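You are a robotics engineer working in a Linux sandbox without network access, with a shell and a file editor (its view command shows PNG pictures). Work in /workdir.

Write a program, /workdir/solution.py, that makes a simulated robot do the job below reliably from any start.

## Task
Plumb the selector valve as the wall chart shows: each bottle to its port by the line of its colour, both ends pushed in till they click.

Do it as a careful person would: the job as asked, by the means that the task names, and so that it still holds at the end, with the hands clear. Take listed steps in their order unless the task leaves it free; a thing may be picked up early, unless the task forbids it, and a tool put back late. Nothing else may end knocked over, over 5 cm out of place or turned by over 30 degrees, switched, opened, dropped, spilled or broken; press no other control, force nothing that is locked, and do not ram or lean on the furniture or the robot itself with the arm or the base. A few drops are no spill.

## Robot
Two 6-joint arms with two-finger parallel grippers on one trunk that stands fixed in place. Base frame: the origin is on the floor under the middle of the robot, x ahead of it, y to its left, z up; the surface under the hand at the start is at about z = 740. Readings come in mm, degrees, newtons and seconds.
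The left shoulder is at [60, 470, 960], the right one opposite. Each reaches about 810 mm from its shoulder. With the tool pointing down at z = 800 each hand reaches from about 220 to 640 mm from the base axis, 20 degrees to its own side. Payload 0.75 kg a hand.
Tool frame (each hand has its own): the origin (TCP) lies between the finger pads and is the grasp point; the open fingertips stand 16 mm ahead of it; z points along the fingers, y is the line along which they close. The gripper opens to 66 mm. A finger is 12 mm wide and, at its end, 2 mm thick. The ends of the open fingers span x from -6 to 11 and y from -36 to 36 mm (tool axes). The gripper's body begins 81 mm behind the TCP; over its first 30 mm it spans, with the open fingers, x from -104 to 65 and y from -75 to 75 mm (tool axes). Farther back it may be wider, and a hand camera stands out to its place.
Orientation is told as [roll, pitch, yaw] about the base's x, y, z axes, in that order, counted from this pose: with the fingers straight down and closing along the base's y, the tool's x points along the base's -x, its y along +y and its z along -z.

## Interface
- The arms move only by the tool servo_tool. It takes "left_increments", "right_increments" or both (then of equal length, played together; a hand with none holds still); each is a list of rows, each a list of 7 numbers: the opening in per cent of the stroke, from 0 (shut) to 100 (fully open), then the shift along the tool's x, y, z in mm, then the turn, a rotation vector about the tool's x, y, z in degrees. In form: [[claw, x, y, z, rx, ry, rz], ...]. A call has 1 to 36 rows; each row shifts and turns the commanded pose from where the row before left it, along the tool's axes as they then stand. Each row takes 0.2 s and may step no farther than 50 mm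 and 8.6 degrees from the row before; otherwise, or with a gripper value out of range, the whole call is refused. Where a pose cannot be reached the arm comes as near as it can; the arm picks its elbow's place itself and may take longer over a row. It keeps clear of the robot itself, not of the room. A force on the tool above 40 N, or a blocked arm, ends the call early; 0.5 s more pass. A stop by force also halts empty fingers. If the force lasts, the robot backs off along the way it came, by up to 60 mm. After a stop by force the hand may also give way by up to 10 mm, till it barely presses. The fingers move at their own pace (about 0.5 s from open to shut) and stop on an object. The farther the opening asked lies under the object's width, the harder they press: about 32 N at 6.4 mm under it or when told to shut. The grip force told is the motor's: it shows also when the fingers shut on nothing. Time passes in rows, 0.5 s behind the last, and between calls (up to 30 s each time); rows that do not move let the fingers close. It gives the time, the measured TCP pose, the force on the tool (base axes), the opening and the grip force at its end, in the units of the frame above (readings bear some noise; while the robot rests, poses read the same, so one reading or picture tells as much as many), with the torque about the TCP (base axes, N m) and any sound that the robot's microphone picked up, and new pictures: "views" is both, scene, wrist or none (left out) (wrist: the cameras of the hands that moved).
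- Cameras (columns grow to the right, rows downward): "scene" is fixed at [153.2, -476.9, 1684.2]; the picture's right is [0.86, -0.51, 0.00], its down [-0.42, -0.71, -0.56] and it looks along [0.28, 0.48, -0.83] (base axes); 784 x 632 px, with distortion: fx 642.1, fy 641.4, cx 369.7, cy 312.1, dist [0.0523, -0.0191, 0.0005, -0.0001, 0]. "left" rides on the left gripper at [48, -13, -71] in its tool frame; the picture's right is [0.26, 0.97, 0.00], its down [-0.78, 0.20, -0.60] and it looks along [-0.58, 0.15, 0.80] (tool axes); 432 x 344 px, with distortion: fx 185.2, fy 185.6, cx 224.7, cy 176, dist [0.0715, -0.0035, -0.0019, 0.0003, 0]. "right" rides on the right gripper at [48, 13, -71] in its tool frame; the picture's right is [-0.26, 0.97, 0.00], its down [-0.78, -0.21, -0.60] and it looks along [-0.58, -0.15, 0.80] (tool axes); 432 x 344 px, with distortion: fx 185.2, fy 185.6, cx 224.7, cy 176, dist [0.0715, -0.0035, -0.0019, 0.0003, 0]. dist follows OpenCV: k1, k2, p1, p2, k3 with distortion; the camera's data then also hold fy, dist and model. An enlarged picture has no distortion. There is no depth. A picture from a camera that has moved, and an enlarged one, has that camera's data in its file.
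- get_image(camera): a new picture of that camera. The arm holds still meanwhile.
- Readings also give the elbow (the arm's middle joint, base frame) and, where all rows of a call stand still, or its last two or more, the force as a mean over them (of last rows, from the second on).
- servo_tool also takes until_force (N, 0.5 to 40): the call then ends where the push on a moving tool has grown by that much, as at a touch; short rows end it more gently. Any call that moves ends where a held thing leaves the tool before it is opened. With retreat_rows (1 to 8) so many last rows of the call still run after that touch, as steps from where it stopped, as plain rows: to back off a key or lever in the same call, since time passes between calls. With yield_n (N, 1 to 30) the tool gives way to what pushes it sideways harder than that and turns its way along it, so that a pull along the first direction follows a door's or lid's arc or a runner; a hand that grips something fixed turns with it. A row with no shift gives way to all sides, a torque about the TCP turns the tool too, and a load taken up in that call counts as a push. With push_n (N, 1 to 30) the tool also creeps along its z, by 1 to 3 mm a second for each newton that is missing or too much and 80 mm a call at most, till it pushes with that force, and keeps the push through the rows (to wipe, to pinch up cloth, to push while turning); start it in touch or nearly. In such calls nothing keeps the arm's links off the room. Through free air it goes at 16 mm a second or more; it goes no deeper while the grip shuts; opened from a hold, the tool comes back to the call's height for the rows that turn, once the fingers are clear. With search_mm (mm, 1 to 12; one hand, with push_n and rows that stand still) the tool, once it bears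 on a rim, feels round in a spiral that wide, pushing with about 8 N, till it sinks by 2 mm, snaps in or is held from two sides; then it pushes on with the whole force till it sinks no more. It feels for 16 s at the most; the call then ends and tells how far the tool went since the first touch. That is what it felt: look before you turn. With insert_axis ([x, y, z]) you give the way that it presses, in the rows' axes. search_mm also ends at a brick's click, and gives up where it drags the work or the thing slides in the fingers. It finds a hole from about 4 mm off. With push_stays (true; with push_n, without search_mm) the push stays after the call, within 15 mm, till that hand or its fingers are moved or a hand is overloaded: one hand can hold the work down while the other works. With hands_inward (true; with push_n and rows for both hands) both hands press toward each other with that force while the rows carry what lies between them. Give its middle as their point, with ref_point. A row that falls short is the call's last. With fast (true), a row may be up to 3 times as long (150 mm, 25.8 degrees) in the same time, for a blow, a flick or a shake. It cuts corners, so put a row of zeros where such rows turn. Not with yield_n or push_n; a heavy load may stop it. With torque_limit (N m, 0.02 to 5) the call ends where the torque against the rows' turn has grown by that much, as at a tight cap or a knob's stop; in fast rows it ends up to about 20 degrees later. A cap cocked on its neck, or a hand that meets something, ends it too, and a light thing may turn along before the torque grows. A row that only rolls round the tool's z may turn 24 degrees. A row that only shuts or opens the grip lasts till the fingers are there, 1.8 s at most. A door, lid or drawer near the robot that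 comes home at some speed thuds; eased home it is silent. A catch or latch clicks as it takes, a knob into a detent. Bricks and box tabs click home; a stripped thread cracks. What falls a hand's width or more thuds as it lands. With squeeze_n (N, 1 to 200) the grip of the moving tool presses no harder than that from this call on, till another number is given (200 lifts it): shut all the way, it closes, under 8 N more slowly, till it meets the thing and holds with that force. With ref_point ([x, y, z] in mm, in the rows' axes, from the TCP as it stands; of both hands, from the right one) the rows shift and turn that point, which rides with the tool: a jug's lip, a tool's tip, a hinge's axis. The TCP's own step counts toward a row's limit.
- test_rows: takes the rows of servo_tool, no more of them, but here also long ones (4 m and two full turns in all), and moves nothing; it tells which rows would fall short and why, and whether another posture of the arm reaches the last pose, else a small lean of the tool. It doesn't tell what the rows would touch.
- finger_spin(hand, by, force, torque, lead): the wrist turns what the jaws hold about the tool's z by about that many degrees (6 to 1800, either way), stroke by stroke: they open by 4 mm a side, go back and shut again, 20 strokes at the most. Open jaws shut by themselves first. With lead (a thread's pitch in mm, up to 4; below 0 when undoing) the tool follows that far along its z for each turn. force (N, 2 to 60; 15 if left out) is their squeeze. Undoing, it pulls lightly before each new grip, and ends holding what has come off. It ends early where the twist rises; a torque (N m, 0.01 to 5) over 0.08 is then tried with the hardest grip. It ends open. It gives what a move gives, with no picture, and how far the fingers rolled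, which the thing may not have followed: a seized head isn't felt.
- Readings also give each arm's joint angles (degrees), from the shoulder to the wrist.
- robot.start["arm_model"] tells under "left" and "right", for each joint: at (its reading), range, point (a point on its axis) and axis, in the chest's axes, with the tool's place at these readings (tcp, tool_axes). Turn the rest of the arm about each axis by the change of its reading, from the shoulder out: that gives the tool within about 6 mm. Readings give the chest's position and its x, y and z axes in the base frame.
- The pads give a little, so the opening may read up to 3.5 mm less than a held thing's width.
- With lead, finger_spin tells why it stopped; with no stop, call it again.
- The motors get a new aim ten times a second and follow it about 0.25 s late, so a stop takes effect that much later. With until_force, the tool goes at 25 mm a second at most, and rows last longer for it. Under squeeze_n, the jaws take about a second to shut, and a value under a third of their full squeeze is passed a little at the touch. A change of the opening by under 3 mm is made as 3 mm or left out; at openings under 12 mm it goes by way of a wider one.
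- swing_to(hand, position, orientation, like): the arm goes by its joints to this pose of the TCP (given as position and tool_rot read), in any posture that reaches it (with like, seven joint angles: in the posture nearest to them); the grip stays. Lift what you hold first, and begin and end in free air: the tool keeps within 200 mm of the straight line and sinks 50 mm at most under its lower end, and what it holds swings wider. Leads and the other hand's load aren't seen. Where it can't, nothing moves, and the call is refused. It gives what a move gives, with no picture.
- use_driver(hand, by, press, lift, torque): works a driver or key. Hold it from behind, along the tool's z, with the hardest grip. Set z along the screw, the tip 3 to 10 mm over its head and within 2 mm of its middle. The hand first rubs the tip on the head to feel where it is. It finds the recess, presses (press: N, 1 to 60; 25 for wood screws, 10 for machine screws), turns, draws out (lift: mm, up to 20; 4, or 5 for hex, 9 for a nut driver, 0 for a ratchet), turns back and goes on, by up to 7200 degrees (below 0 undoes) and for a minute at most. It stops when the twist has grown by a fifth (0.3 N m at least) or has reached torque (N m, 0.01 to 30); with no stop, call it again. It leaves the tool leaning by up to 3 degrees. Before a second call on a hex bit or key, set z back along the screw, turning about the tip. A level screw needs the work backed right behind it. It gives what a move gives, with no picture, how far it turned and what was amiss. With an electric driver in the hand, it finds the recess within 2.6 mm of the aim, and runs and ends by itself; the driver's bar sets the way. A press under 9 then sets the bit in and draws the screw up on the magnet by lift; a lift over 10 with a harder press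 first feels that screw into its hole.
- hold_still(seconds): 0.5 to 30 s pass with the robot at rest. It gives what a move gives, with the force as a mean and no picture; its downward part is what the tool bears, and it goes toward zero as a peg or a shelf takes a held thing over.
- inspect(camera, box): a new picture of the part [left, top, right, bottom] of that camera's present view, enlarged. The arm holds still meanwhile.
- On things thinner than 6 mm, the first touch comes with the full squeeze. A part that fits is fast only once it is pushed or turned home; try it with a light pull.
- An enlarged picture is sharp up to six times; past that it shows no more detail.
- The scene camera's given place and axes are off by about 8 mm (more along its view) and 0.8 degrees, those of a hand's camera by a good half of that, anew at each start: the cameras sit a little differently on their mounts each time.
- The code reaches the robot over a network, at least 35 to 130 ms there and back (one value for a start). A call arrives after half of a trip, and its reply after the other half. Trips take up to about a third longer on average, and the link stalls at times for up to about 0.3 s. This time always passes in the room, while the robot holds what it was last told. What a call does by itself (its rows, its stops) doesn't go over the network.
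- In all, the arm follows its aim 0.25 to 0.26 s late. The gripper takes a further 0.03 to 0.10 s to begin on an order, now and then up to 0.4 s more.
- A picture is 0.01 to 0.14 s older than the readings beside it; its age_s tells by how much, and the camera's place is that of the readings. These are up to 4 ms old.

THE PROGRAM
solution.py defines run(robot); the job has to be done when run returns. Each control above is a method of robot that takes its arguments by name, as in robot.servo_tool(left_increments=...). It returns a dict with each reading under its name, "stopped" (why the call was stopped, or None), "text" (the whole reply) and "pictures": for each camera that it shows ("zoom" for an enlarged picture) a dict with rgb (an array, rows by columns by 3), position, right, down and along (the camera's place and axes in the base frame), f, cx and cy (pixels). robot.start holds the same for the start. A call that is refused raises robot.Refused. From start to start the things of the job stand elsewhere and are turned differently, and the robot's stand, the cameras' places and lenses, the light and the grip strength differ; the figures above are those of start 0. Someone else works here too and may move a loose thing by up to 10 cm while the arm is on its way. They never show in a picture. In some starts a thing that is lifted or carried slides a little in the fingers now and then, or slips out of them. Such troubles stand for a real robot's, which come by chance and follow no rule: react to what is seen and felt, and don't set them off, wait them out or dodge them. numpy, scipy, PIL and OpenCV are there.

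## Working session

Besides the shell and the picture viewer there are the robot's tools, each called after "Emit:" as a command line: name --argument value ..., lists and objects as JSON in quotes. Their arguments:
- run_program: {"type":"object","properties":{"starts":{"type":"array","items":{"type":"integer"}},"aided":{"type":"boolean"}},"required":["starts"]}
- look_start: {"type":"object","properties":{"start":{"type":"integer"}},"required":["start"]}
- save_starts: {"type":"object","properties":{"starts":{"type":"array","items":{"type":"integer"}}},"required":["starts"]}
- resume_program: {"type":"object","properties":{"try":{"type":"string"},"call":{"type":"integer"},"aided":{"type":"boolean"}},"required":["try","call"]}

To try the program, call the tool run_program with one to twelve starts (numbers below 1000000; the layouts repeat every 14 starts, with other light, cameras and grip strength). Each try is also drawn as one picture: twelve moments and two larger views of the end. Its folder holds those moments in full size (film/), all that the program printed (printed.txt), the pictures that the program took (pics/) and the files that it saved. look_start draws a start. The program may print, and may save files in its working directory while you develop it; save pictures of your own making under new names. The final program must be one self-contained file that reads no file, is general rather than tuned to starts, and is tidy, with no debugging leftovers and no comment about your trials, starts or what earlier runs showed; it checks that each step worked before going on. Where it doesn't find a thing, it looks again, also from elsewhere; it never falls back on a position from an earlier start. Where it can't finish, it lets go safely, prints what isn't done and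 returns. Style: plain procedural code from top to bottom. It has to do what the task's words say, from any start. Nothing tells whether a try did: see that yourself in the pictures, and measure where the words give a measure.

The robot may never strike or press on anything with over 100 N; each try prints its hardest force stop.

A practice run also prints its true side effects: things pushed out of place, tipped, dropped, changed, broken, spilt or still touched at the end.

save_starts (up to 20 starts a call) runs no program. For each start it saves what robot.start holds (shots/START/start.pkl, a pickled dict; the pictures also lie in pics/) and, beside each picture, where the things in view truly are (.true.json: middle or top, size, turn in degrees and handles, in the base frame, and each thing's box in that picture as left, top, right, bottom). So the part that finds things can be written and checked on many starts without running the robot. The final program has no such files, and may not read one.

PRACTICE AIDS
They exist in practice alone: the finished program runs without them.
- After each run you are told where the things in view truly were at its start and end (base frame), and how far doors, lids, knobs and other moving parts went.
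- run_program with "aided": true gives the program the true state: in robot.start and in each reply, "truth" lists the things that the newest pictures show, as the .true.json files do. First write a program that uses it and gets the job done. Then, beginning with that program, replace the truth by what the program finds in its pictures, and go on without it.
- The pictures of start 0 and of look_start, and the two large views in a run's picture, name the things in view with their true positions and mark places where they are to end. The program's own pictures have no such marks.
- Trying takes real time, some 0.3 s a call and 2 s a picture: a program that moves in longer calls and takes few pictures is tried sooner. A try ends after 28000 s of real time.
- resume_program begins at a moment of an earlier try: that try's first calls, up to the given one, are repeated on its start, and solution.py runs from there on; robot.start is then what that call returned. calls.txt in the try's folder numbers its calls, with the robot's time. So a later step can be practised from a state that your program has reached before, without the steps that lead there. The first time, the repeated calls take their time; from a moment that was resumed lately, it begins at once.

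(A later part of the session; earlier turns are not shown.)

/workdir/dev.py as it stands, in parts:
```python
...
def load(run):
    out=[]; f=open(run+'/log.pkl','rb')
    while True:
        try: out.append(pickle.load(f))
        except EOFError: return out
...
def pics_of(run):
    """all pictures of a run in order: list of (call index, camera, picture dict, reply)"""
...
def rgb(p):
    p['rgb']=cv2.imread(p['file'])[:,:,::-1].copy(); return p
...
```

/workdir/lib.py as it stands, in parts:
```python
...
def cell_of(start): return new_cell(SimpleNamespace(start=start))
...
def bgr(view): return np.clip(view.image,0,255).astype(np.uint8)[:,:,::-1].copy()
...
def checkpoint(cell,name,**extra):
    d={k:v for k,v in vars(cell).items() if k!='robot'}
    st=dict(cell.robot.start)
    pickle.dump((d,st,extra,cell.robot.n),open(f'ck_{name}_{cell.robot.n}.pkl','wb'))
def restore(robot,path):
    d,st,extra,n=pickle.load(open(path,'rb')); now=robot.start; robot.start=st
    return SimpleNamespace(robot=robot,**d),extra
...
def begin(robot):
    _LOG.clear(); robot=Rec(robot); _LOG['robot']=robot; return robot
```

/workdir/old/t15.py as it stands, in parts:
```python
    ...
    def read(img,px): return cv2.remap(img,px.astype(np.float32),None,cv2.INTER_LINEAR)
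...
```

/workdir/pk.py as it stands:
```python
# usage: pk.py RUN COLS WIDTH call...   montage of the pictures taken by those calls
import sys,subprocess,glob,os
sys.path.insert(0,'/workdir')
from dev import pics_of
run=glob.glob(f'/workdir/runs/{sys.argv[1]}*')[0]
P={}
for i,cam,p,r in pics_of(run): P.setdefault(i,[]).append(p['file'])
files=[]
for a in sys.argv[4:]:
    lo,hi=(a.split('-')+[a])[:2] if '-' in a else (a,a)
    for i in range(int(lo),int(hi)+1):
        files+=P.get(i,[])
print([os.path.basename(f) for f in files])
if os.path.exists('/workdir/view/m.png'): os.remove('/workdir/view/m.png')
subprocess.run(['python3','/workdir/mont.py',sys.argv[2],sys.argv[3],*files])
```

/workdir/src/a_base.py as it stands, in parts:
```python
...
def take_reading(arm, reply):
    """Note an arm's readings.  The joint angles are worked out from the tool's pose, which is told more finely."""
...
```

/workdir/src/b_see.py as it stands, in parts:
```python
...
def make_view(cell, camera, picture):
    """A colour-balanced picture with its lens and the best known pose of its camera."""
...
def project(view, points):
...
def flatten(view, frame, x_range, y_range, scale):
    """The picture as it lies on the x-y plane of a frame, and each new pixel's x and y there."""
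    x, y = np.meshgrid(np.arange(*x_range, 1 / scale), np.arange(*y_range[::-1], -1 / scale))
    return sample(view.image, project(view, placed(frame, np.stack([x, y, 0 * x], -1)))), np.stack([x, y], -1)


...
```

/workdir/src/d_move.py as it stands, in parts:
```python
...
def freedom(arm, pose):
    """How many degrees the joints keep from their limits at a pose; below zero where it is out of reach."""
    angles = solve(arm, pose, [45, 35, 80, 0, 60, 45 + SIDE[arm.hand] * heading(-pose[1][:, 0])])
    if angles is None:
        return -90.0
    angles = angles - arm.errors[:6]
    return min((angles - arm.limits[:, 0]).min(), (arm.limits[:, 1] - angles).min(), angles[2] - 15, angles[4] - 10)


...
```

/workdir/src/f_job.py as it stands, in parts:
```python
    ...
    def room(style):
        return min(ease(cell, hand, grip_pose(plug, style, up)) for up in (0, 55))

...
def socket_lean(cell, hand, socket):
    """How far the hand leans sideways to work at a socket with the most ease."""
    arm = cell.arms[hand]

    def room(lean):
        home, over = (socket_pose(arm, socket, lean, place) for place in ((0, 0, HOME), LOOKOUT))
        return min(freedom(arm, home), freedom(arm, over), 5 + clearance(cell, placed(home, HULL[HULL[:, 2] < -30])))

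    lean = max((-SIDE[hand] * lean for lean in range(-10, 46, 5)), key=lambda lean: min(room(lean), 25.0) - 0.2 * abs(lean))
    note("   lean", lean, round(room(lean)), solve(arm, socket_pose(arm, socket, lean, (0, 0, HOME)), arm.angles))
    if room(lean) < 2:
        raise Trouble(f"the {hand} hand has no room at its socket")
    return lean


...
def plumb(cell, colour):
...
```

```bash
cd /workdir; for k in 0 1 2 3; do echo "=== $k"; grep -v "push\|   plug \|  ~\|File\|Traceback" runs/022_start$k/out.txt | tail -n 14 | cut -c1-170; done; grep -h "snap\|seated?\|hole\|pull" runs/022_start*/out.txt | cut -c1-120
```

```text
=== 0
353    hole [(0.97, array([-0.76, -0.54]))]
363    pull [ 0.28  0.08 -5.15] None
368    face right [(4, array([ 0.28, -0.76,  0.06]), np.float64(-0.0)), (4, array([ 0.3 , -0.78,  0.04]), np.float64(-0.0))]
369    seated? right red [-2.67 -0.03  1.41] [ 0.68 -2.03  0.25] 1.72
371 green pick left
374    seen left green [240.22 250.69 747.63] 91 1.42 748.8
377    seen left green [243.24 251.03 751.18] 92 1.69 748.8
377    style (30, 0, 0)
389    gap 0.0 [ 9.23  0.   25.59]
    plumb(cell,colour); snap(cell,'scene'); checkpoint(cell,colour,order=order)
    pick_up(cell, hand, colour)
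    raise Trouble(f"the {hand} hand did not get the {colour} plug")
lib.Trouble: the left hand did not get the green plug

=== 1
244    gap 12.2 [ 2.69 -0.   15.05]
246    held left [ 0.59  0.07 13.62] [  -1.06 -149.51    0.49] 1.55 12.2
247    held right [ 2.16 -0.82 15.64] [   0.69 -149.71   -2.02] 1.61 12.2
247 purple insert left
247    lean -15.0 23 [ 49.09  47.42  74.03 -33.82  34.27  86.32]
249    face left [(5, array([-1.39, -0.22, -0.56]), np.float64(0.5)), (4, array([-1.81, -0.8 , -1.28]), np.float64(0.7))]
250    held left [ 0.75  0.39 13.24] [  -1.22 -151.46   -0.23] 1.48 12.2
251    held left [ 0.08  0.7  14.17] [  -2.15 -151.41    2.51] 1.47 12.2
    plumb(cell,colour); snap(cell,'scene'); checkpoint(cell,colour,order=order)
    plug_in(cell, hand, colour)
    check_hold(cell, hand, colour)
    raise Trouble(f"the {hand} hand has lost hold of the {colour} plug")
lib.Trouble: the left hand has lost hold of the purple plug

=== 2
42    style (30, 0, 0)
51    gap 12.2 [ 0.83 -0.   15.34]
51 red pick right
54    seen right red [ 287.54 -157.82  755.32] -88 1.83 760.5
54    style (30, 0, 0)
61    gap 12.2 [ 0.98  0.   12.46]
63    held left [ 0.8   0.46 14.81] [  -2.21 -151.17    0.73] 1.73 12.2
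64    held right [ 0.22 -0.56 13.47] [   2.69 -148.99    0.34] 1.45 12.0
65    held right [-0.15 -0.72 13.83] [   2.42 -149.3    -0.3 ] 1.47 12.0
    plumb(cell,colour); snap(cell,'scene'); checkpoint(cell,colour,order=order)
    check_hold(cell, hand, colour)
    raise Trouble(f"the {hand} hand has lost hold of the {colour} plug")
lib.Trouble: the right hand has lost hold of the red plug

=== 3
217    style (30, 0, 0)
224    gap 12.2 [ 2.08 -0.   12.81]
224 purple pick right
227    seen right purple [ 308.99 -136.94  751.7 ] -90 1.72 756.9
227    style (30, 0, 0)
234    gap 12.2 [ 1.28  0.   14.  ]
236    held left [ 1.67  0.75 12.82] [  -1.   -149.98    1.87] 1.65 12.2
237    held right [-0.36  0.65 15.84] [   0.55 -150.57   -1.52] 1.41 12.2
238    held right [ 0.24  0.24 15.75] [   2.64 -148.09   -2.93] 1.46 12.2
    plumb(cell,colour); snap(cell,'scene'); checkpoint(cell,colour,order=order)
    check_hold(cell, hand, colour)
    raise Trouble(f"the {hand} hand has lost hold of the {colour} plug")
lib.Trouble: the right hand has lost hold of the purple plug

77    hole [(0.96, array([ 0.29, -1.43]))]
90    push 13.5 [ 0.17  0.1  -7.18] [ 4.13 -3.9  13.38] None snap
92    pull [-0.44  0.09 -7.32] None
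98    seated? left blue [ 0.67 -0.81  1.4 ] [ 0.55 -0.97  0.35] 1.69
106    hole [(0.96, array([-0.47,  0.44]))]
114    push 6.0 [ 0.1   0.01 -6.01] [ 1.67  1.4  13.61] None snap
116    pull [-0.01  0.17 -5.67] None
122    seated? right blue [ 0.13 -0.12  1.29] [ 0.45 -2.55  0.79] 1.73
160    hole [(0.93, array([ 0.27, -1.94]))]
174    push 15.0 [ 0.2   0.33 -7.51] [ 3.76  3.3  16.23] None snap
176    pull [-0.24  0.   -7.69] None
182    seated? left yellow [ 0.96 -0.1   1.78] [-0.47 -0.28  0.47] 1.72
190    hole [(0.96, array([-0.58, -0.51]))]
198    push 6.0 [ 0.11  0.48 -5.74] [ 3.86  2.6  12.52] None snap
200    pull [ 0.04  0.67 -5.39] None
206    seated? right yellow [-1.32  0.32  1.62] [ 1.13 -2.   -0.16] 1.75
244    hole []
261    pull [-0.06  1.02 -6.29] None
268    seated? left purple [-2.59 -1.99 -2.19] [-1.37 -4.32  1.56] 1.62
276    hole [(0.95, array([-0.6 , -0.47]))]
284    push 7.5 [-0.06  0.18 -7.69] [ 3.78 -1.   11.7 ] None snap
286    pull [-0.06  0.23 -7.53] None
292    seated? right purple [ 0.21 -0.11  1.99] [ 0.02 -1.61  0.24] 1.7
326    hole [(0.97, array([ 0.56, -1.22]))]
337    push 12.0 [ 0.68  0.02 -7.3 ] [-2.11  0.8  12.87] None snap
339    pull [ 0.12 -0.09 -7.31] None
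345    seated? left red [1.92 0.08 1.29] [-0.06 -0.87  0.98] 1.71
353    hole [(0.97, array([-0.76, -0.54]))]
361    push 7.5 [ 0.42  0.21 -6.96] [ 5.46  1.5  14.59] None snap
363    pull [ 0.28  0.08 -5.15] None
369    seated? right red [-2.67 -0.03  1.41] [ 0.68 -2.03  0.25] 1.72
    plumb(cell,colour); snap(cell,'scene'); checkpoint(cell,colour,order=order)
83    hole [(0.94, array([-0.16, -1.17]))]
95    push 13.5 [ 0.28  0.12 -7.78] [-2.48 -1.1  16.72] None snap
97    pull [-0.    0.63 -7.12] None
103    seated? left blue [1.11 0.35 1.52] [-0.27 -0.17 -0.55] 1.69
111    hole [(0.72, array([-1.14, -0.8 ]))]
124    pull [  4.23   1.76 -13.2 ] None
130    seated? right blue [-2.95  2.85  2.05] [-0.47 -1.54 -1.9 ] 1.7
167    hole [(0.91, array([ 0.29, -1.33]))]
177    push 10.5 [ 0.12 -0.5  -7.75] [-6.24 -0.7  16.18] None snap
179    pull [-0.03 -0.22 -7.39] None
185    seated? left yellow [ 0.6  -0.14  1.61] [-0.19 -0.39  0.98] 1.71
193    hole [(0.91, array([-0.21, -0.79]))]
207    pull [ -3.71   2.44 -13.72] None
213    seated? right yellow [-4.8  -0.7   1.39] [ 1.56 -3.27  1.82] 1.75
    plumb(cell,colour); snap(cell,'scene'); checkpoint(cell,colour,order=order)
    plumb(cell,colour); snap(cell,'scene'); checkpoint(cell,colour,order=order)
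72    hole [(0.84, array([ 0.65, -0.68]))]
80    push 6.0 [ 0.04 -0.39 -5.85] [-1.42  0.3  12.7 ] None snap
82    pull [ 0.25 -0.12 -5.69] None
88    seated? left blue [-0.56  0.38  0.98] [-0.39 -2.47 -0.4 ] 1.68
96    hole [(0.75, array([-1.54, -1.82]))]
107    push 12.0 [ 0.04  0.47 -6.86] [ 3.18 -0.5  15.49] None snap
109    pull [ 0.18  0.46 -6.62] None
115    seated? right blue [0.43 0.38 1.97] [ 2.82 -2.07  0.3 ] 1.7
155    hole [(0.94, array([ 0.3, -0.3]))]
167    push 10.5 [ 0.33 -0.05 -8.51] [ 0.01  2.3  23.01] None snap
169    pull [ 0.13 -0.04 -7.91] None
175    seated? left yellow [ 0.69 -0.18  1.34] [ 1.22 -1.31 -0.81] 1.74
187    hole [(0.78, array([-1.02, -1.62]))]
200    push 15.0 [ 0.13  0.01 -8.3 ] [ 4.38  1.1  17.21] None snap
202    pull [ 0.51  0.24 -8.25] None
212    seated? right yellow [0.84 1.03 2.2 ] [ 1.03 -1.82  0.61] 1.7
    plumb(cell,colour); snap(cell,'scene'); checkpoint(cell,colour,order=order)
```

```bash
cd /workdir && sed -n '/purple insert left/,/purple insert right/p' runs/022_start0/out.txt | cut -c1-150; sed -n '/green pick left/,$p' runs/022_start0/out.txt | head -12| cut -c1-150;  sed -n '/blue insert right/,/yellow pick left/p;/yellow insert right/,/purple pick left/p' runs/022_start1/out.txt | cut -c1-150; grep -h "^[0-9]* \(left\|right\)\|ahead" runs/022_start*/out.txt | sed 's/np.float64//g' | sed -E 's/(\.[0-9]{1})[0-9]{4,}/\1/g' | cut -c1-250; grep "green" runs/022_start0/out.txt | head -1 >/dev/null; python3 pk.py 022_start0 4 450 244 268 373 374 377 379 381 383 384 385 386 387 388 390
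```

```text
234 purple insert left
234    lean -35.0 17 [ 50.61  52.9   68.54 -52.12  28.32 127.67]
236    face left [None, None]
240    held left [ 0.06  0.38 13.79] [  -0.64 -150.81    2.82] 1.6 12.2
240    lean -35.0 18 [ 50.53  52.5   70.06 -55.69  26.54 131.57]
243    held left [ 0.26  0.65 13.48] [  -0.42 -150.8     2.92] 1.53 12.2
244    hole []
247    push 0.0 [ 0.15 -0.11  4.93] [ 2.48 -1.4   1.31] None None
248    push 0.0 [-0.05 -1.48  5.05] [-8.44  0.6   3.57] None None
249    push 1.5 [-0.46 -1.51  4.54] [ 4.38 -4.8   2.2 ] None None
250    push 3.0 [-0.06 -1.45  4.52] [-1.76 -4.7   6.98] None None
251    push 4.5 [-0.11 -1.38  4.4 ] [ 3.24 -7.9   7.36] None None
252    push 6.0 [ 0.06 -1.11  3.9 ] [ 0.03 -8.5   8.72] None None
253    push 7.5 [-0.12 -1.03  3.26] [ 2.27 -7.7   8.55] None None
254    push 9.0 [-0.37 -0.53  0.88] [ 6.6  -8.6   8.91] None None
255    push 10.5 [ 0.31 -0.26 -0.47] [-6.14  1.8  12.7 ] None None
256    push 12.0 [-0.   -0.55 -1.47] [ 5.37 -2.9  14.25] None None
257    push 13.5 [ 0.14  0.26 -4.29] [ 4.95 -4.2  15.05] None None
258    push 15.0 [ 0.81  1.22 -5.74] [-6.97  3.   17.92] None None
259    push 16.5 [ 0.91  1.14 -5.9 ] [-0.62  4.1  17.88] None None
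261    pull [-0.06  1.02 -6.29] None
266    face left [None, None]
268    seated? left purple [-2.59 -1.99 -2.19] [-1.37 -4.32  1.56] 1.62
269 purple insert right
371 green pick left
374    seen left green [240.22 250.69 747.63] 91 1.42 748.8
377    seen left green [243.24 251.03 751.18] 92 1.69 748.8
377    style (30, 0, 0)
379    plug 12 [242.22 244.89 749.41] [-1.11  0.52  0.01] 1.71
381    plug 0 [241.12 244.04 748.86] [-0.93  0.57  0.  ] 1.66
388    plug None [241.22 243.92 749.11] [-0.97  0.52  0.  ] 1.65
389    gap 0.0 [ 9.23  0.   25.59]
389 Traceback (most recent call last):
  File "solution.py", line 9, in run
    plumb(cell,colour); snap(cell,'scene'); checkpoint(cell,colour,order=order)
    ~~~~~^^^^^^^^^^^^^
104 blue insert right
104    lean 40.0 27 [ 12.7   34.3  109.41  90.66  35.54 -68.  ]
106    face right [(9, array([ 1.8 , -1.43, -1.42]), np.float64(-0.2)), (9, array([ 1.82, -1.41, -1.4 ]), np.float64(-0.2))]
107    held right [ 0.91  0.82 15.45] [  -0.8 -149.5   -2.4] 1.69 12.2
107    lean 40.0 27 [ 11.87  34.88 109.3   90.96  36.88 -69.65]
110    held right [ 1.45  0.58 15.43] [  -0.61 -149.7    -1.42] 1.69 12.2
111    hole [(0.72, array([-1.14, -0.8 ]))]
114    push 0.0 [-0.43 -0.01  1.43] [0.43 3.9  7.77] None None
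115    push 1.5 [-0.26  0.06 -1.29] [ 1.52  4.7  12.61] None None
116    push 3.0 [-1.09 -0.72 -2.15] [ 3.8   6.   17.66] None None
117    push 4.5 [-1.32 -0.92 -2.36] [ 1.03  5.1  19.93] None None
118    push 6.0 [-1.29 -0.92 -2.46] [ 0.74  3.1  16.75] None None
119    push 7.5 [-1.51 -1.15 -3.  ] [ 2.13  4.6  19.29] None None
120    push 9.0 [ 0.05 -0.11 -5.34] [-0.27 -8.   10.38] None None
121    push 10.5 [ 2.55  1.44 -8.44] [ 2.78  2.2  19.56] None None
122    push 12.0 [  3.92   1.46 -13.07] [ 3.63 -0.5  17.93] None None
124    pull [  4.23   1.76 -13.2 ] None
129    face right [(9, array([ 5.64, -1.18, -5.44]), np.float64(2.4)), (9, array([ 5.58, -1.26, -5.56]), np.float64(2.4))]
129    FACE MOVED [ 518.03 -155.64  791.07]
130    seated? right blue [-2.95  2.85  2.05] [-0.47 -1.54 -1.9 ] 1.7
132 yellow pick left
186 yellow insert right
186    lean -5.0 23 [ 49.8   40.87  84.52 -34.09  34.24  56.99]
188    face right [(9, array([-1.81,  1.48,  0.61]), np.float64(0.5)), (9, array([-1.84,  1.51,  0.65]), np.float64(0.5))]
189    held right [ 1.13  0.33 12.63] [   0.31 -149.88   -1.4 ] 1.78 12.2
189    lean -5.0 26 [ 50.1   40.8   84.12 -33.39  35.48  55.39]
192    held right [ 1.64  0.15 12.51] [   0.32 -149.58   -1.07] 1.77 12.2
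193    hole [(0.91, array([-0.21, -0.79]))]
196    push 0.0 [-0.48  0.79  2.76] [2.79 3.2  6.52] None None
197    push 1.5 [-0.41  0.67  1.18] [3.33 2.7  9.52] None None
198    push 3.0 [-0.36  0.63  0.67] [2.76 3.1  9.65] None None
199    push 4.5 [-0.27  0.86 -0.8 ] [ 3.25  1.9  12.11] None None
200    push 6.0 [-0.47  0.84 -1.51] [ 4.71  2.4  15.18] None None
201    push 7.5 [-0.77  0.88 -3.34] [ 2.73  2.3  15.82] None None
202    push 9.0 [-1.52  0.99 -5.43] [ 1.89  1.2  13.78] None None
203    push 10.5 [-1.48  1.16 -6.36] [ 1.3   0.9  15.69] None None
204    push 12.0 [-2.61  1.74 -9.34] [ 1.75 -1.8  16.25] None None
205    push 13.5 [ -3.82   2.37 -14.08] [ 0.36 -3.2  16.34] None None
207    pull [ -3.71   2.44 -13.72] None
212    face right [(8, array([-6.07,  1.45, -5.16]), np.float64(-2.7)), (8, array([-5.99,  1.36, -5.29]), np.float64(-2.8))]
212    FACE MOVED [ 521.3  -148.34  792.43]
213    seated? right yellow [-4.8  -0.7   1.39] [ 1.56 -3.27  1.82] 1.75
213    NOT SEATED
215 purple pick left
19 left 5 [-0.    0.11 -0.41  0.95 -2.82  3.92 -0.99  0.16 -0.18] [506.58 107.17 785.5 ] 27.8
37 right 6 [-0.   -1.45 -0.55  2.76  1.1  -0.7   0.39 -1.13 -0.08] [ 549.4  -155.95  797.4 ] 8.6
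42 ahead {'red': [(273.2), (286.0)], 'yellow': [(367.4), (362.3)], 'green': [(239.8), (251.7)], 'blue': [(403.8), (398.6)], 'purple': [(337.4), (330.2)]}
21 left 6 [-0.    0.24 -0.71 -4.31 -2.09 -1.15 -0.71 -1.07  0.2 ] [511.32 149.91 785.31] 9.7
39 right 7 [ 0.   -0.9  -0.27 -1.46 -1.11  0.53  0.23 -0.99 -0.2 ] [ 511.22 -151.67  792.33] 14.8
44 ahead {'red': [(287.2), (276.6)], 'yellow': [(364.3), (371.1)], 'green': [(236.8), (236.5)], 'blue': [(463.0)], 'purple': [(320.2), (314.9)]}
16 left 4 [ 0.   -0.87 -0.14  0.95  1.87 -0.04 -0.43 -0.78  0.01] [533.43 214.47 790.84] -1.2
32 right 6 [-0.   -0.98 -0.92  0.48  1.64  1.54  0.25 -0.25  0.11] [532.04 -65.67 796.03] 3.3
37 ahead {'red': [(594.6), (288.9)], 'yellow': [(357.1), (464.1)], 'green': [(209.0)], 'blue': [(347.7)], 'purple': [(318.4), (440.4)]}
17 left 4 [-0.   -0.53  0.8   0.25 -0.11  1.03 -0.83 -1.29  0.  ] [557.94 235.11 783.39] -16.1
31 right 5 [ 0.   -0.55 -0.82  0.08  0.31  0.95 -0.76 -0.7   0.08] [485.69 -51.61 792.43] -9.4
36 ahead {'red': [(256.3), (260.0)], 'yellow': [(333.6), (374.8)], 'green': [(214.2)], 'blue': [(379.2), (587.7)], 'purple': [(294.3), (310.1)]}
['278_zoom.png', '304_zoom.png', '415_left.png', '416_zoom.png', '419_zoom.png', '421_zoom.png', '423_zoom.png', '430_zoom.png', '432_scene.png']
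```

View /workdir/view/m.png

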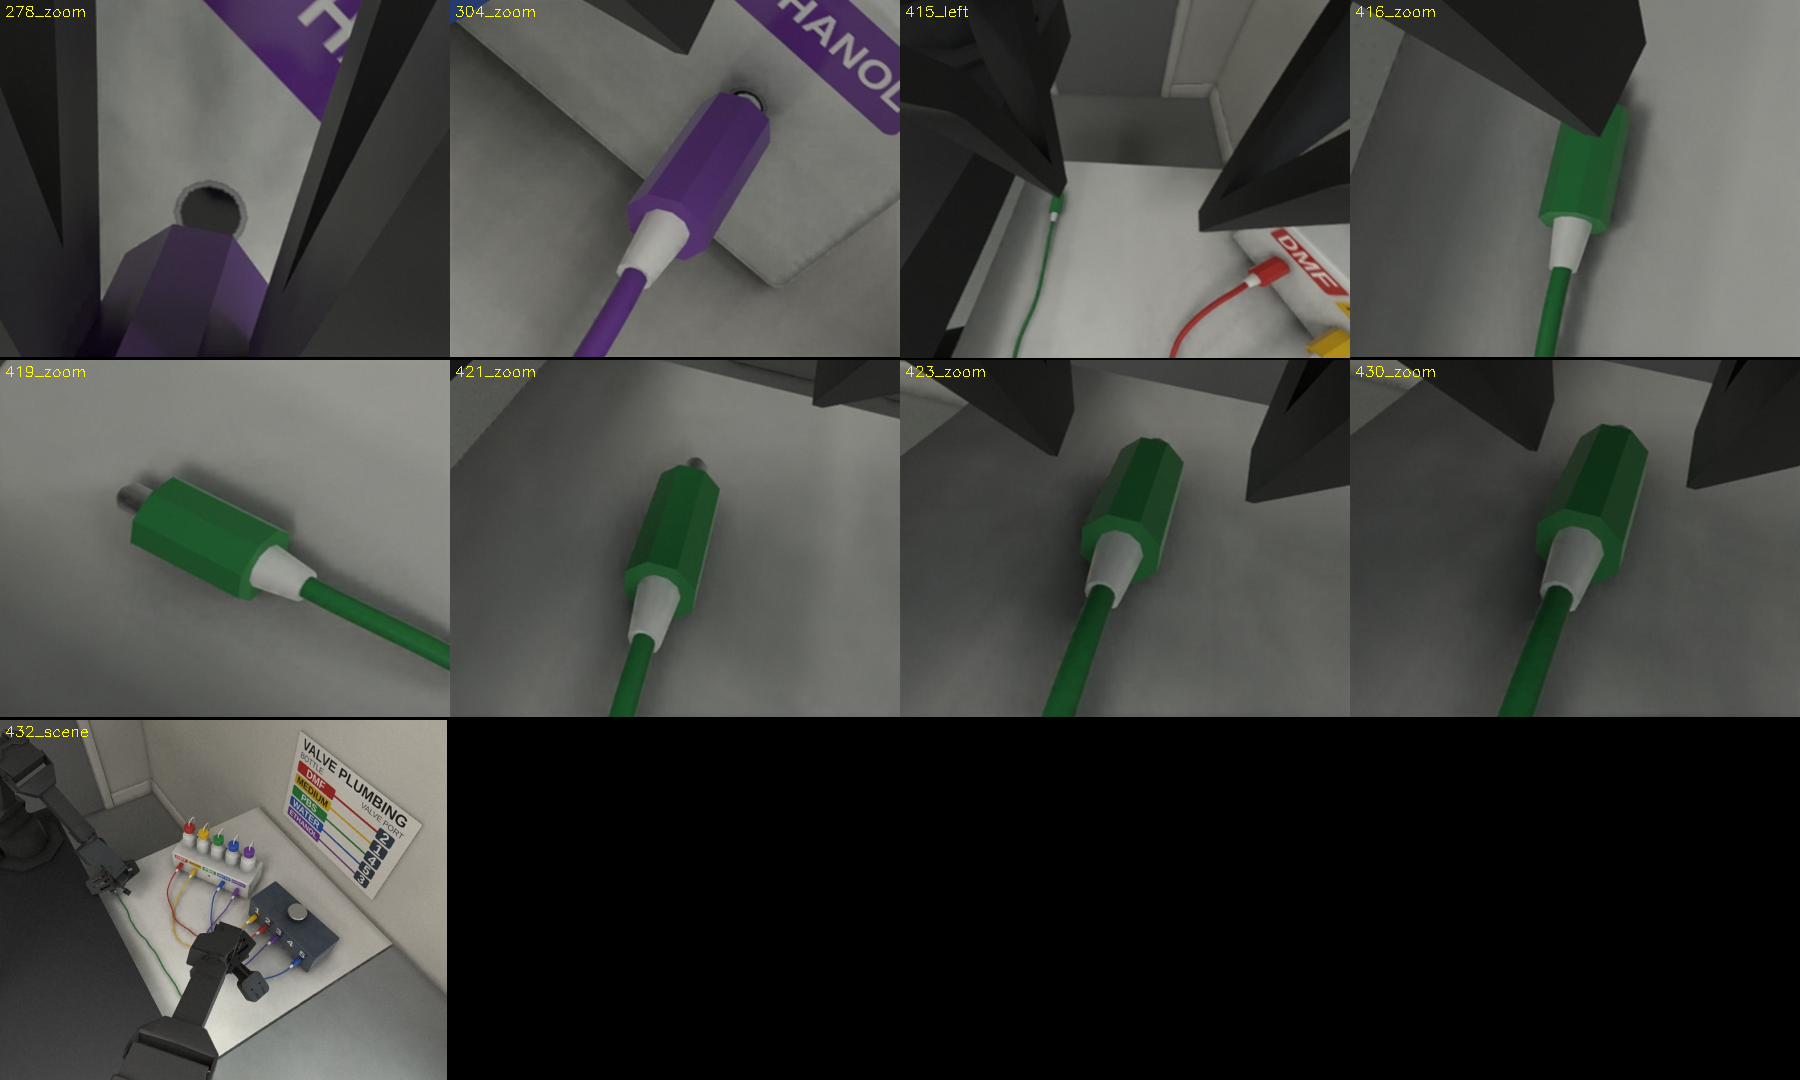

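```bash
cd /workdir && for f in runs/021_start0 runs/022_start0 runs/022_start1 runs/022_start3; do echo "== $f"; awk '/insert/{print $2,$4} /lean/{l=$0} /push/{a=b;b=c;c=$0} /pull/{print "   ",l; print "   ",a; print "   ",b; print "   ",c}' $f/out.txt | cut -c1-100; done; sed -n '379,392p' runs/022_start0/calls.txt | cut -c1-200; python3 - <<'E'
import sys; sys.path.insert(0,'/workdir')
from dev import load
L=load('/workdir/runs/022_start0')
for i in range(380,390):
    n,kw,r=L[i]
    if 'left_position' in r: print(i,n,r['left_position'],r['left_tool_rot'],r['left_contact_force'],r['left_joint angles'],r['stopped'],[l for l in r['text'].splitlines() if not l.startswith(('left','right','chest','time'))])
E
```

```text
== runs/021_start0
blue left
    73    lean -0.0 5
    89    push 12.0 [ 1.22  0.76 -3.36] [-0.05 -3.3  13.51] None None
    90    push 13.5 [ 1.13  0.77 -3.54] [ 7.28 -3.5  13.94] None None
    91    push 15.0 [ 0.82  0.87 -7.6 ] [ 5.31 -4.7  14.27] None snap
blue right
    103    lean 0.0 7
    117    push 9.0 [-0.08  0.31  3.06] [ 4.69  8.7  24.26] None None
    118    push 9.0 [ 0.12  1.67 -0.88] [ 1.66  0.8  16.68] None None
    119    push 10.5 [ 0.13  1.73 -5.6 ] [ 2.28  1.5  20.33] None snap
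yellow left
    157    lean -0.0 7
    173    push 12.0 [ 0.63 -0.01 -2.43] [-5.46  3.4  15.88] None None
    174    push 13.5 [ 0.61 -0.11 -2.6 ] [ 1.93  2.8  15.78] None None
    175    push 15.0 [ 0.49  0.19 -6.45] [ 3.59 -1.3  14.95] None snap
yellow right
    187    lean 0.0 7
    200    push 7.5 [-1.12 -0.44  4.46] [ 6.95  6.4  22.8 ] None None
    201    push 9.0 [-0.3   1.31  0.28] [ 2.45  1.3  13.67] None None
    202    push 10.5 [-0.17  1.54 -4.49] [ 3.01 -1.5  14.57] None snap
purple left
== runs/022_start0
blue left
    73    lean -25.0 23 [ 50.    47.5   75.68 -43.55  34.86 115.75]
    88    push 10.5 [ 0.41 -0.21 -2.95] [ 2.76 -3.2  12.76] None None
    89    push 12.0 [ 0.52 -0.28 -3.2 ] [ 3.26 -2.8  14.39] None None
    90    push 13.5 [ 0.17  0.1  -7.18] [ 4.13 -3.9  13.38] None snap
blue right
    102    lean -10.0 20 [ 32.92  34.67  95.99 -42.49  31.4   54.9 ]
    112    push 3.0 [ 0.22 -0.22 -2.14] [ 2.06  4.3  14.37] None None
    113    push 4.5 [ 0.06 -0.26 -3.5 ] [ 2.18  5.6  17.53] None None
    114    push 6.0 [ 0.1   0.01 -6.01] [ 1.67  1.4  13.61] None snap
yellow left
    156    lean -0.0 26 [ 49.71  41.9   81.86 -34.73  55.8   97.82]
    172    push 12.0 [ 0.8  -0.21 -2.98] [ 7.2  -0.9  12.28] None None
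    173    push 13.5 [ 0.96  0.01 -3.4 ] [-0.69  1.4  15.01] None None
    174    push 15.0 [ 0.2   0.33 -7.51] [ 3.76  3.3  16.23] None snap
yellow right
    186    lean 5.0 23 [ 44.8   45.36  72.81 -19.39  38.71  50.35]
    196    push 3.0 [ 0.27  0.12 -0.58] [-0.52  1.4   2.75] None None
    197    push 4.5 [ 0.14  0.18 -2.34] [ 6.64  4.3  15.48] None None
    198    push 6.0 [ 0.11  0.48 -5.74] [ 3.86  2.6  12.52] None snap
purple left
    240    lean -35.0 18 [ 50.53  52.5   70.06 -55.69  26.54 131.57]
    257    push 13.5 [ 0.14  0.26 -4.29] [ 4.95 -4.2  15.05] None None
    258    push 15.0 [ 0.81  1.22 -5.74] [-6.97  3.   17.92] None None
    259    push 16.5 [ 0.91  1.14 -5.9 ] [-0.62  4.1  17.88] None None
purple right
    272    lean -5.0 24 [ 39.92  39.82  84.68 -31.52  36.68  52.  ]
    282    push 4.5 [ 0.    0.05 -3.24] [ 5.07  4.5  17.16] None None
    283    push 6.0 [-0.06 -0.16 -4.14] [ 4.06  4.7  19.13] None None
    284    push 7.5 [-0.06  0.18 -7.69] [ 3.78 -1.   11.7 ] None snap
red left
    322    lean -0.0 25 [ 48.44  35.95  95.12 -38.83  49.79 103.77]
    335    push 9.0 [ 0.46  0.42 -2.65] [-4.56  6.   13.3 ] None None
    336    push 10.5 [ 0.8   0.14 -3.16] [-2.03  7.4  15.34] None None
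    337    push 12.0 [ 0.68  0.02 -7.3 ] [-2.11  0.8  12.87] None snap
red right
    349    lean 0.0 22 [ 41.93  42.47  77.7  -21.26  39.59  46.8 ]
    359    push 4.5 [ 0.27 -0.02 -3.42] [ 6.18  3.9  16.52] None None
    360    push 6.0 [ 0.33 -0.1  -4.23] [ 5.9   5.3  19.01] None None
    361    push 7.5 [ 0.42  0.21 -6.96] [ 5.46  1.5  14.59] None snap
== runs/022_start1
blue left
    79    lean -0.0 25 [ 48.38  44.75  77.51 -35.38  43.9   81.42]
    93    push 10.5 [ 0.51 -0.32 -2.51] [-1.55 -0.6  11.91] None None
    94    push 12.0 [ 0.64 -0.45 -3.5 ] [-3.    0.4  16.23] None None
    95    push 13.5 [ 0.28  0.12 -7.78] [-2.48 -1.1  16.72] None snap
blue right
    107    lean 40.0 27 [ 11.87  34.88 109.3   90.96  36.88 -69.65]
    120    push 9.0 [ 0.05 -0.11 -5.34] [-0.27 -8.   10.38] None None
    121    push 10.5 [ 2.55  1.44 -8.44] [ 2.78  2.2  19.56] None None
    122    push 12.0 [  3.92   1.46 -13.07] [ 3.63 -0.5  17.93] None None
yellow left
    163    lean -0.0 25 [ 41.52  33.23 100.36 -41.78  33.16  84.1 ]
    175    push 7.5 [ 0.39 -0.41 -3.  ] [-4.6   2.2  14.33] None None
    176    push 9.0 [ 0.41 -0.12 -6.1 ] [-1.41 -0.2  10.51] None None
    177    push 10.5 [ 0.12 -0.5  -7.75] [-6.24 -0.7  16.18] None snap
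yellow right
    189    lean -5.0 26 [ 50.1   40.8   84.12 -33.39  35.48  55.39]
    203    push 10.5 [-1.48  1.16 -6.36] [ 1.3   0.9  15.69] None None
    204    push 12.0 [-2.61  1.74 -9.34] [ 1.75 -1.8  16.25] None None
    205    push 13.5 [ -3.82   2.37 -14.08] [ 0.36 -3.2  16.34] None None
purple left
== runs/022_start3
blue left
    68    lean 10.0 19 [ 37.4   36.94  94.22 -38.23  28.47  49.17]
    78    push 3.0 [ 0.27 -0.34 -1.3 ] [-3.6   2.7  12.71] None None
    79    push 4.5 [ 0.2  -0.63 -2.52] [-3.42  4.8  16.2 ] None None
    80    push 6.0 [ 0.04 -0.39 -5.85] [-1.42  0.3  12.7 ] None snap
blue right
    92    lean 0.0 26 [ 49.42  34.21  96.04 -39.56  37.43  88.18]
    105    push 9.0 [-0.38  0.06 -2.65] [ 3.43  2.5  14.53] None None
    106    push 10.5 [-0.44 -0.34 -2.92] [ 5.73  4.9  17.4 ] None None
    107    push 12.0 [ 0.04  0.47 -6.86] [ 3.18 -0.5  15.49] None snap
yellow left
    151    lean -35.0 24 [  6.94  38.17 101.04  75.97  36.18 -63.32]
    165    push 7.5 [-0.01 -0.34 -3.92] [ 0.8   2.2  19.97] None None
    166    push 9.0 [ 0.   -0.02 -6.51] [ 1.68 -0.9  13.67] None None
    167    push 10.5 [ 0.33 -0.05 -8.51] [ 0.01  2.3  23.01] None snap
yellow right
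    183    lean 25.0 18 [ 55.26  51.88  65.59 -33.25  31.49  94.58]
    198    push 12.0 [-0.07 -0.23 -2.83] [ 2.38 -0.1  14.3 ] None None
    199    push 13.5 [-0.38 -0.26 -4.07] [ 6.49  2.6  17.68] None None
    200    push 15.0 [ 0.13  0.01 -8.3 ] [ 4.38  1.1  17.21] None snap
379 466.2 s inspect
380 468.4 s servo_tool
381 468.5 s inspect
382 470.2 s servo_tool
383 471.0 s servo_tool
384 471.8 s servo_tool
385 472.6 s servo_tool
386 473.4 s servo_tool
387 474.2 s servo_tool
388 474.3 s inspect
389 476.3 s servo_tool
390 476.4 s get_image
380 servo_tool [241.9, 250.2, 781.3] [3.2, -32.9, 86.7] [0.8, -3.2, 7.8] [60.4, 29.8, 0.0, 114.0, -15.6, 67.1, 158.0] None []
382 servo_tool [242.0, 250.2, 781.1] [3.2, -32.8, 86.6] [1.9, -4.4, 8.9] [60.4, 29.7, 0.0, 114.1, -15.6, 67.0, 158.0] None []
383 servo_tool [242.0, 250.2, 781.2] [3.2, -32.8, 86.6] [1.8, -4.2, 8.7] [60.4, 29.7, 0.0, 114.1, -15.6, 67.0, 158.0] None []
384 servo_tool [242.0, 250.2, 781.2] [3.2, -32.9, 86.7] [1.3, -3.9, 8.0] [60.4, 29.7, 0.0, 114.1, -15.6, 67.0, 158.0] None []
385 servo_tool [242.0, 250.2, 781.2] [3.2, -32.9, 86.7] [1.1, -3.4, 8.3] [60.4, 29.7, 0.0, 114.1, -15.6, 67.0, 158.0] None []
386 servo_tool [241.9, 250.3, 781.2] [3.2, -32.9, 86.7] [2.1, -4.6, 7.4] [60.4, 29.7, 0.0, 114.1, -15.6, 67.0, 158.1] None []
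387 servo_tool [241.9, 250.3, 781.2] [3.2, -32.9, 86.7] [1.5, -4.5, 8.3] [60.4, 29.7, 0.0, 114.1, -15.6, 67.0, 158.1] None []
389 servo_tool [241.9, 250.3, 781.3] [3.1, -32.9, 86.8] [2.3, -3.8, 8.6] [60.4, 29.7, 0.0, 114.1, -15.6, 67.0, 158.1] None []
```

```bash
cd /workdir && ls runs/022_start0/film | head -20; python3 - <<'E'
import cv2,glob
a=cv2.imread('/workdir/runs/022_start0/pics/432_scene.png'); b=cv2.imread('/workdir/shots/2/pics/000_scene.png')
import numpy as np
g=lambda im: (255*(im/255.)**0.55).astype(np.uint8)
cv2.imwrite('/workdir/view/m.png',np.hstack([cv2.resize(g(a)[100:500,0:400],(900,900),interpolation=cv2.INTER_CUBIC),cv2.resize(g(b),(1116,900))]))
E
```

```text
00_0s.png
01_20s.png
02_56s.png
03_78s.png
04_104s.png
05_132s.png
06_183s.png
07_228s.png
08_273s.png
09_340s.png
10_447s.png
11_476s.png
```

View /workdir/view/m.png

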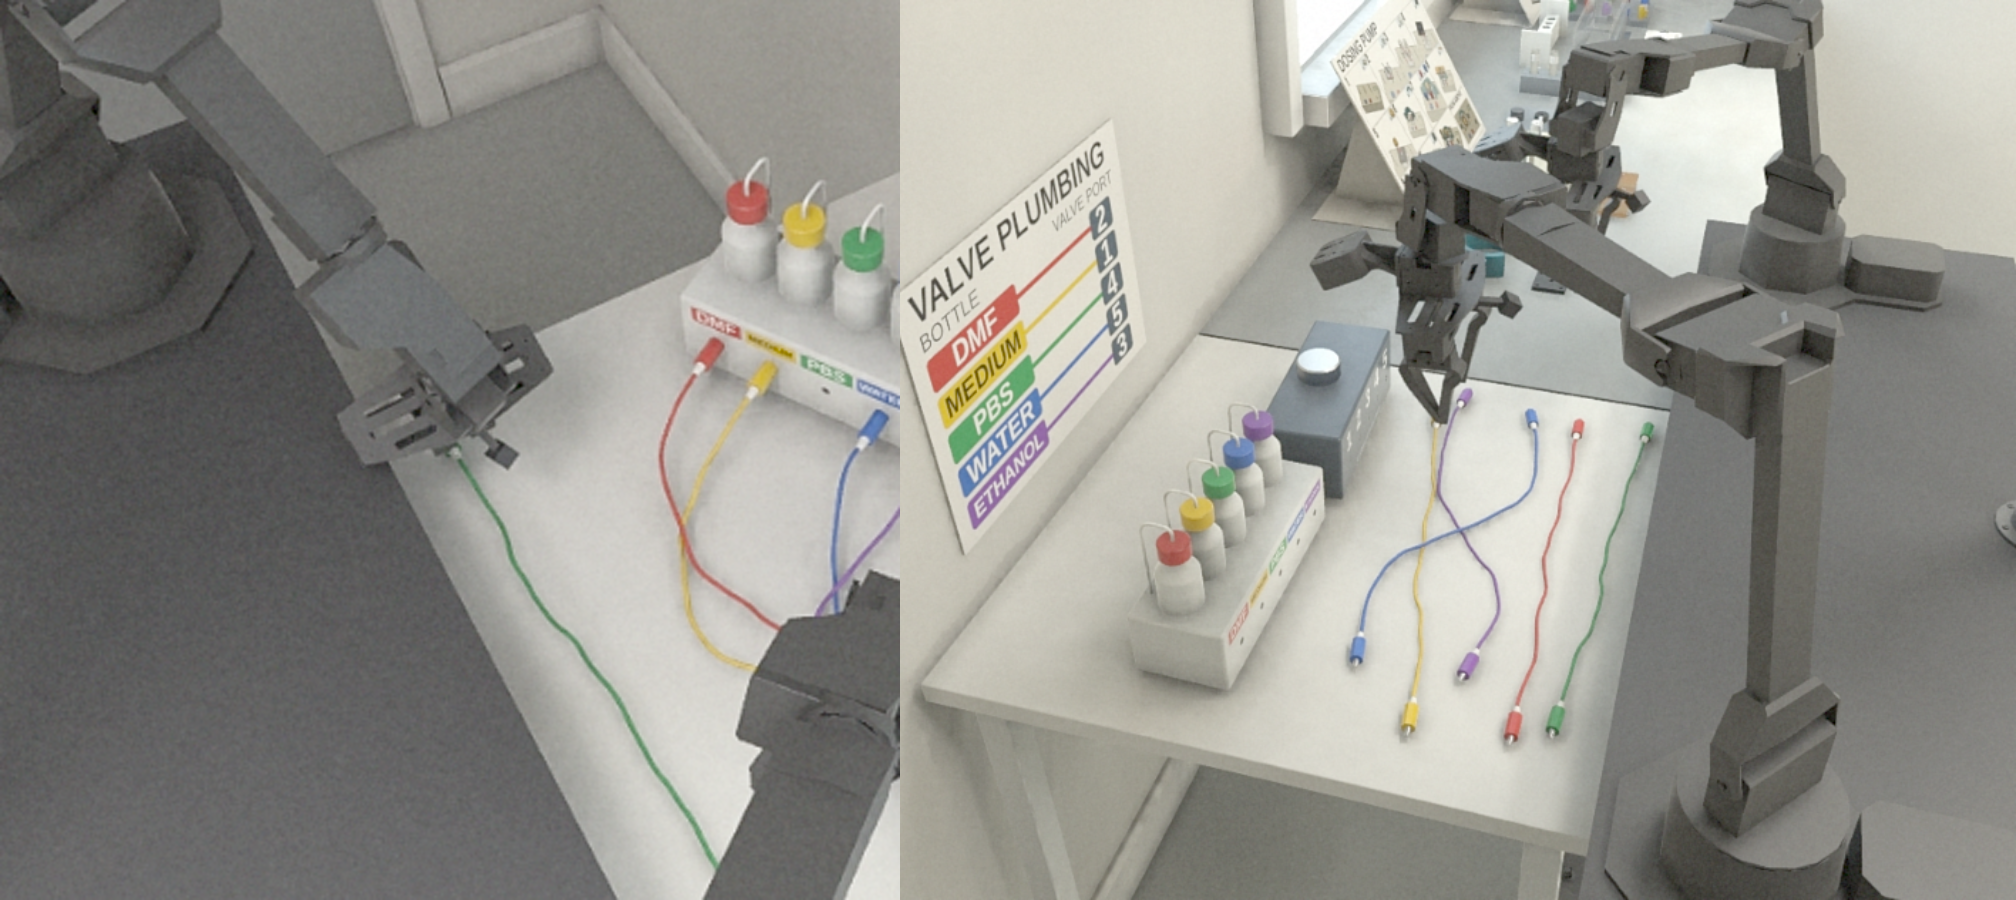

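```bash
cd /workdir && ls runs/022_start1/*.pkl && python3 - <<'E'
p='src/d_move.py'; s=open(p).read()
s=s.replace("angles[2] - 15, angles[4] - 10)","angles[2] - 15, 2 * (angles[4] - 10))")
open(p,'w').write(s)
p='src/f_job.py'; s=open(p).read()
s=s.replace("min(room(lean), 25.0) - 0.2 * abs(lean))","min(room(lean), 20.0) - 0.3 * abs(lean))")
open(p,'w').write(s)
E
cat > solution.py <<'E'
import sys; sys.path.insert(0,'/workdir')
import lib
from lib import *
import traceback
class Stop(Exception): pass
def run(robot):
    robot=begin(robot); cell,ex=restore(robot,'/workdir/runs/022_start1/ck_ready_44.pkl')
    real=lib.push_home
    def hook(cell,hand,socket,lean):
        if hand=='left': return real(cell,hand,socket,lean)
        checkpoint(cell,'pre',socket=socket,lean=lean); raise Stop
    lib.push_home=hook
    try: plumb(cell,'blue')
    except Stop: pass
E
cat > u1.py <<'E'
from lib import *
for k,px in ((0,None),(2,None),(1,None),(3,None),(5,None)):
    st=pickle.load(open(f'shots/{k}/start.pkl','rb')); cell=cell_of(st); v=cell.lenses['scene']
    im,grid=flatten(v,(np.array([0,0,833.]),np.eye(3)),(0,300),(-500,500),0.8)
    im=(255*(np.clip(im,0,255)/255.)**0.6).astype(np.uint8)[:,:,::-1].copy()
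    for x in (100,150,200): cv2.line(im,(int(x*0.8),0),(int(x*0.8),800),(0,255,255),1)
    cv2.imwrite(f'view/p{k}.png',im)
cv2.imwrite('view/m.png',np.hstack([cv2.imread(f'view/p{k}.png') for k in (0,1,2,3,5)]))
E
rm -f view/m.png; python3 u1.py
```

```text
runs/022_start1/ck_blue_132.pkl
runs/022_start1/ck_ready_44.pkl
runs/022_start1/ck_yellow_215.pkl
runs/022_start1/log.pkl
```

View /workdir/view/m.png

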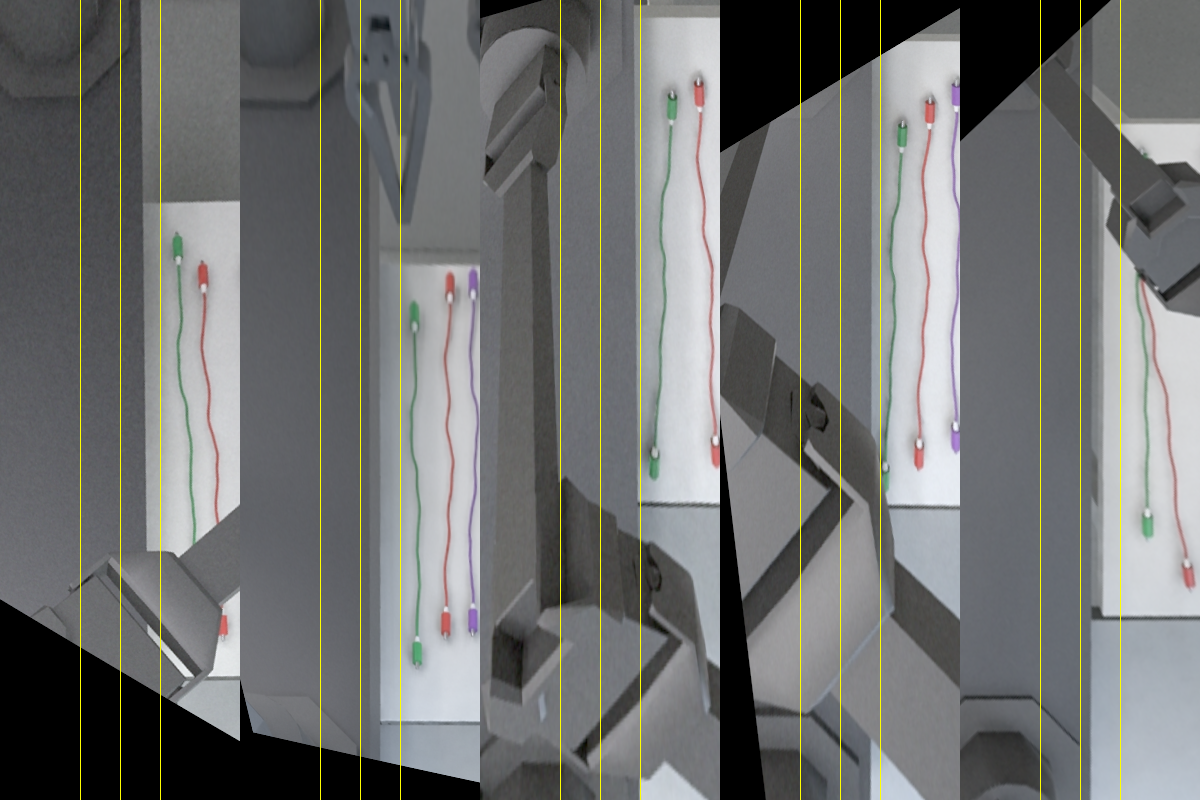

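Emit:
resume_program --try "runs/022_start1" --call 44 --aided true

```text
start 1: the program ran to its end; ended at 152 s after 71 calls; force stops 0; side effects: ln blue line b is still touched; picture: runs/023_start1/film.png
truly, at the start (base frame, mm): green line middle [223.0, -7.0, 743.0]; green connector middle [222.0, 234.0, 747.0], turned -4.0 degrees; green connector middle [225.0, -248.0, 747.0], turned -8.0 degrees; red line middle [269.0, 35.0, 743.0]; red connector middle [273.0, 276.0, 747.0], turned -13.0 degrees; red connector middle [266.0, -205.0, 747.0], turned -6.0 degrees; purple line middle [305.0, 41.0, 743.0]; purple connector middle [306.0, 281.0, 747.0], turned -7.0 degrees; purple connector middle [305.0, -200.0, 747.0], turned -5.0 degrees; yellow line middle [354.0, -39.0, 743.0]; yellow connector middle [348.0, 201.0, 747.0], turned -5.0 degrees; yellow connector middle [361.0, -280.0, 747.0], turned -5.0 degrees; blue line middle [431.0, -12.0, 743.0]; blue connector middle [446.0, 229.0, 747.0], turned -9.0 degrees; blue connector middle [416.0, -252.0, 747.0], turned -11.0 degrees; bottle station middle [544.0, 148.0, 826.0], turned -81.0 degrees
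truly, at the end (base frame, mm): green line middle [223.0, -7.0, 743.0]; green connector middle [222.0, 234.0, 747.0], turned -4.0 degrees; green connector middle [225.0, -248.0, 747.0], turned -8.0 degrees; red line middle [269.0, 35.0, 743.0]; red connector middle [273.0, 276.0, 747.0], turned -13.0 degrees; red connector middle [266.0, -205.0, 747.0], turned -6.0 degrees; purple line middle [305.0, 41.0, 743.0]; purple connector middle [306.0, 281.0, 747.0], turned -7.0 degrees; purple connector middle [305.0, -200.0, 747.0], turned -5.0 degrees; yellow line middle [349.0, -39.0, 743.0]; yellow connector middle [348.0, 201.0, 747.0], turned 1.0 degrees; yellow connector middle [361.0, -280.0, 747.0], turned 3.0 degrees; blue line middle [404.0, -87.0, 758.0]; blue connector middle [488.0, 89.0, 780.0], turned -110.0 degrees; blue connector middle [499.0, -239.0, 780.0], turned 93.0 degrees; selector valve middle [549.0, -137.0, 797.0], turned -75.0 degrees
```

```bash
cd /workdir && cat > u1.py <<'E'
from lib import *
out=[]
for run,ck,calls in (('runs/022_start0','ck_ready_42',(39,41,373,376)),('runs/022_start1','ck_ready_44',(41,42,43,44)),('runs/022_start2','ck_ready_37',(34,35,36,37)),('runs/022_start3','ck_ready_36',(33,34,35,36))):
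    cell=SimpleNamespace(**pickle.load(open(f'{run}/{ck}.pkl','rb'))[0])
    for i,cam,p,r in pics_of(run):
        if i in calls and cam in HANDS:
            take_reading(cell.arms[cam],r); v=make_view(cell,cam,rgb(p)); im=(255*(bgr(v)/255.)**0.6).astype(np.uint8)
            im=cv2.resize(im,None,fx=1.4,fy=1.4)
            dz=cell.faces[cam][0][2]-780
            for x,z,c in ((175,833,(0,255,255)),(175,740,(0,0,255)),(150,833,(255,0,0))):
                pts=project(v,[[x,y*SIDE[cam],z+dz] for y in range(200,600,15)])*1.4
                for q in pts: cv2.circle(im,tuple(int(a) for a in np.clip(q,-1e4,1e4)),2,c,-1)
            out.append(im)
out=out[:9]
while len(out)%3: out.append(out[0]*0)
cv2.imwrite('view/m.png',np.vstack([np.hstack(out[i:i+3]) for i in range(0,len(out),3)]))
E
rm -f view/m.png; python3 u1.py; cat runs/023_start1/out.txt | tail -8; ls runs/023_start1/*.pkl
```

```text
61    seated? left blue [1.07 0.76 1.91] [-1.6   0.92 -1.22] 1.69
62 blue insert right
62    lean -5.0 22 [ 31.68  30.61 104.85 -37.06  20.03  46.9 ]
64    face right [(8, array([ 0.76, -0.87,  0.7 ]), np.float64(0.3)), (8, array([ 0.75, -0.93,  0.65]), np.float64(0.4))]
65    held right [-0.27  0.31 11.87] [   0.41 -150.12   -0.88] 1.72 12.2
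65    lean -5.0 23 [ 31.46  30.44 105.1  -36.08  20.16  46.39]
68    held right [ 0.11  0.46 11.39] [   0.4  -149.51    0.01] 1.74 12.2
69    hole [(0.94, array([-0.57, -0.52]))]
runs/023_start1/ck_pre_71.pkl
runs/023_start1/log.pkl
```

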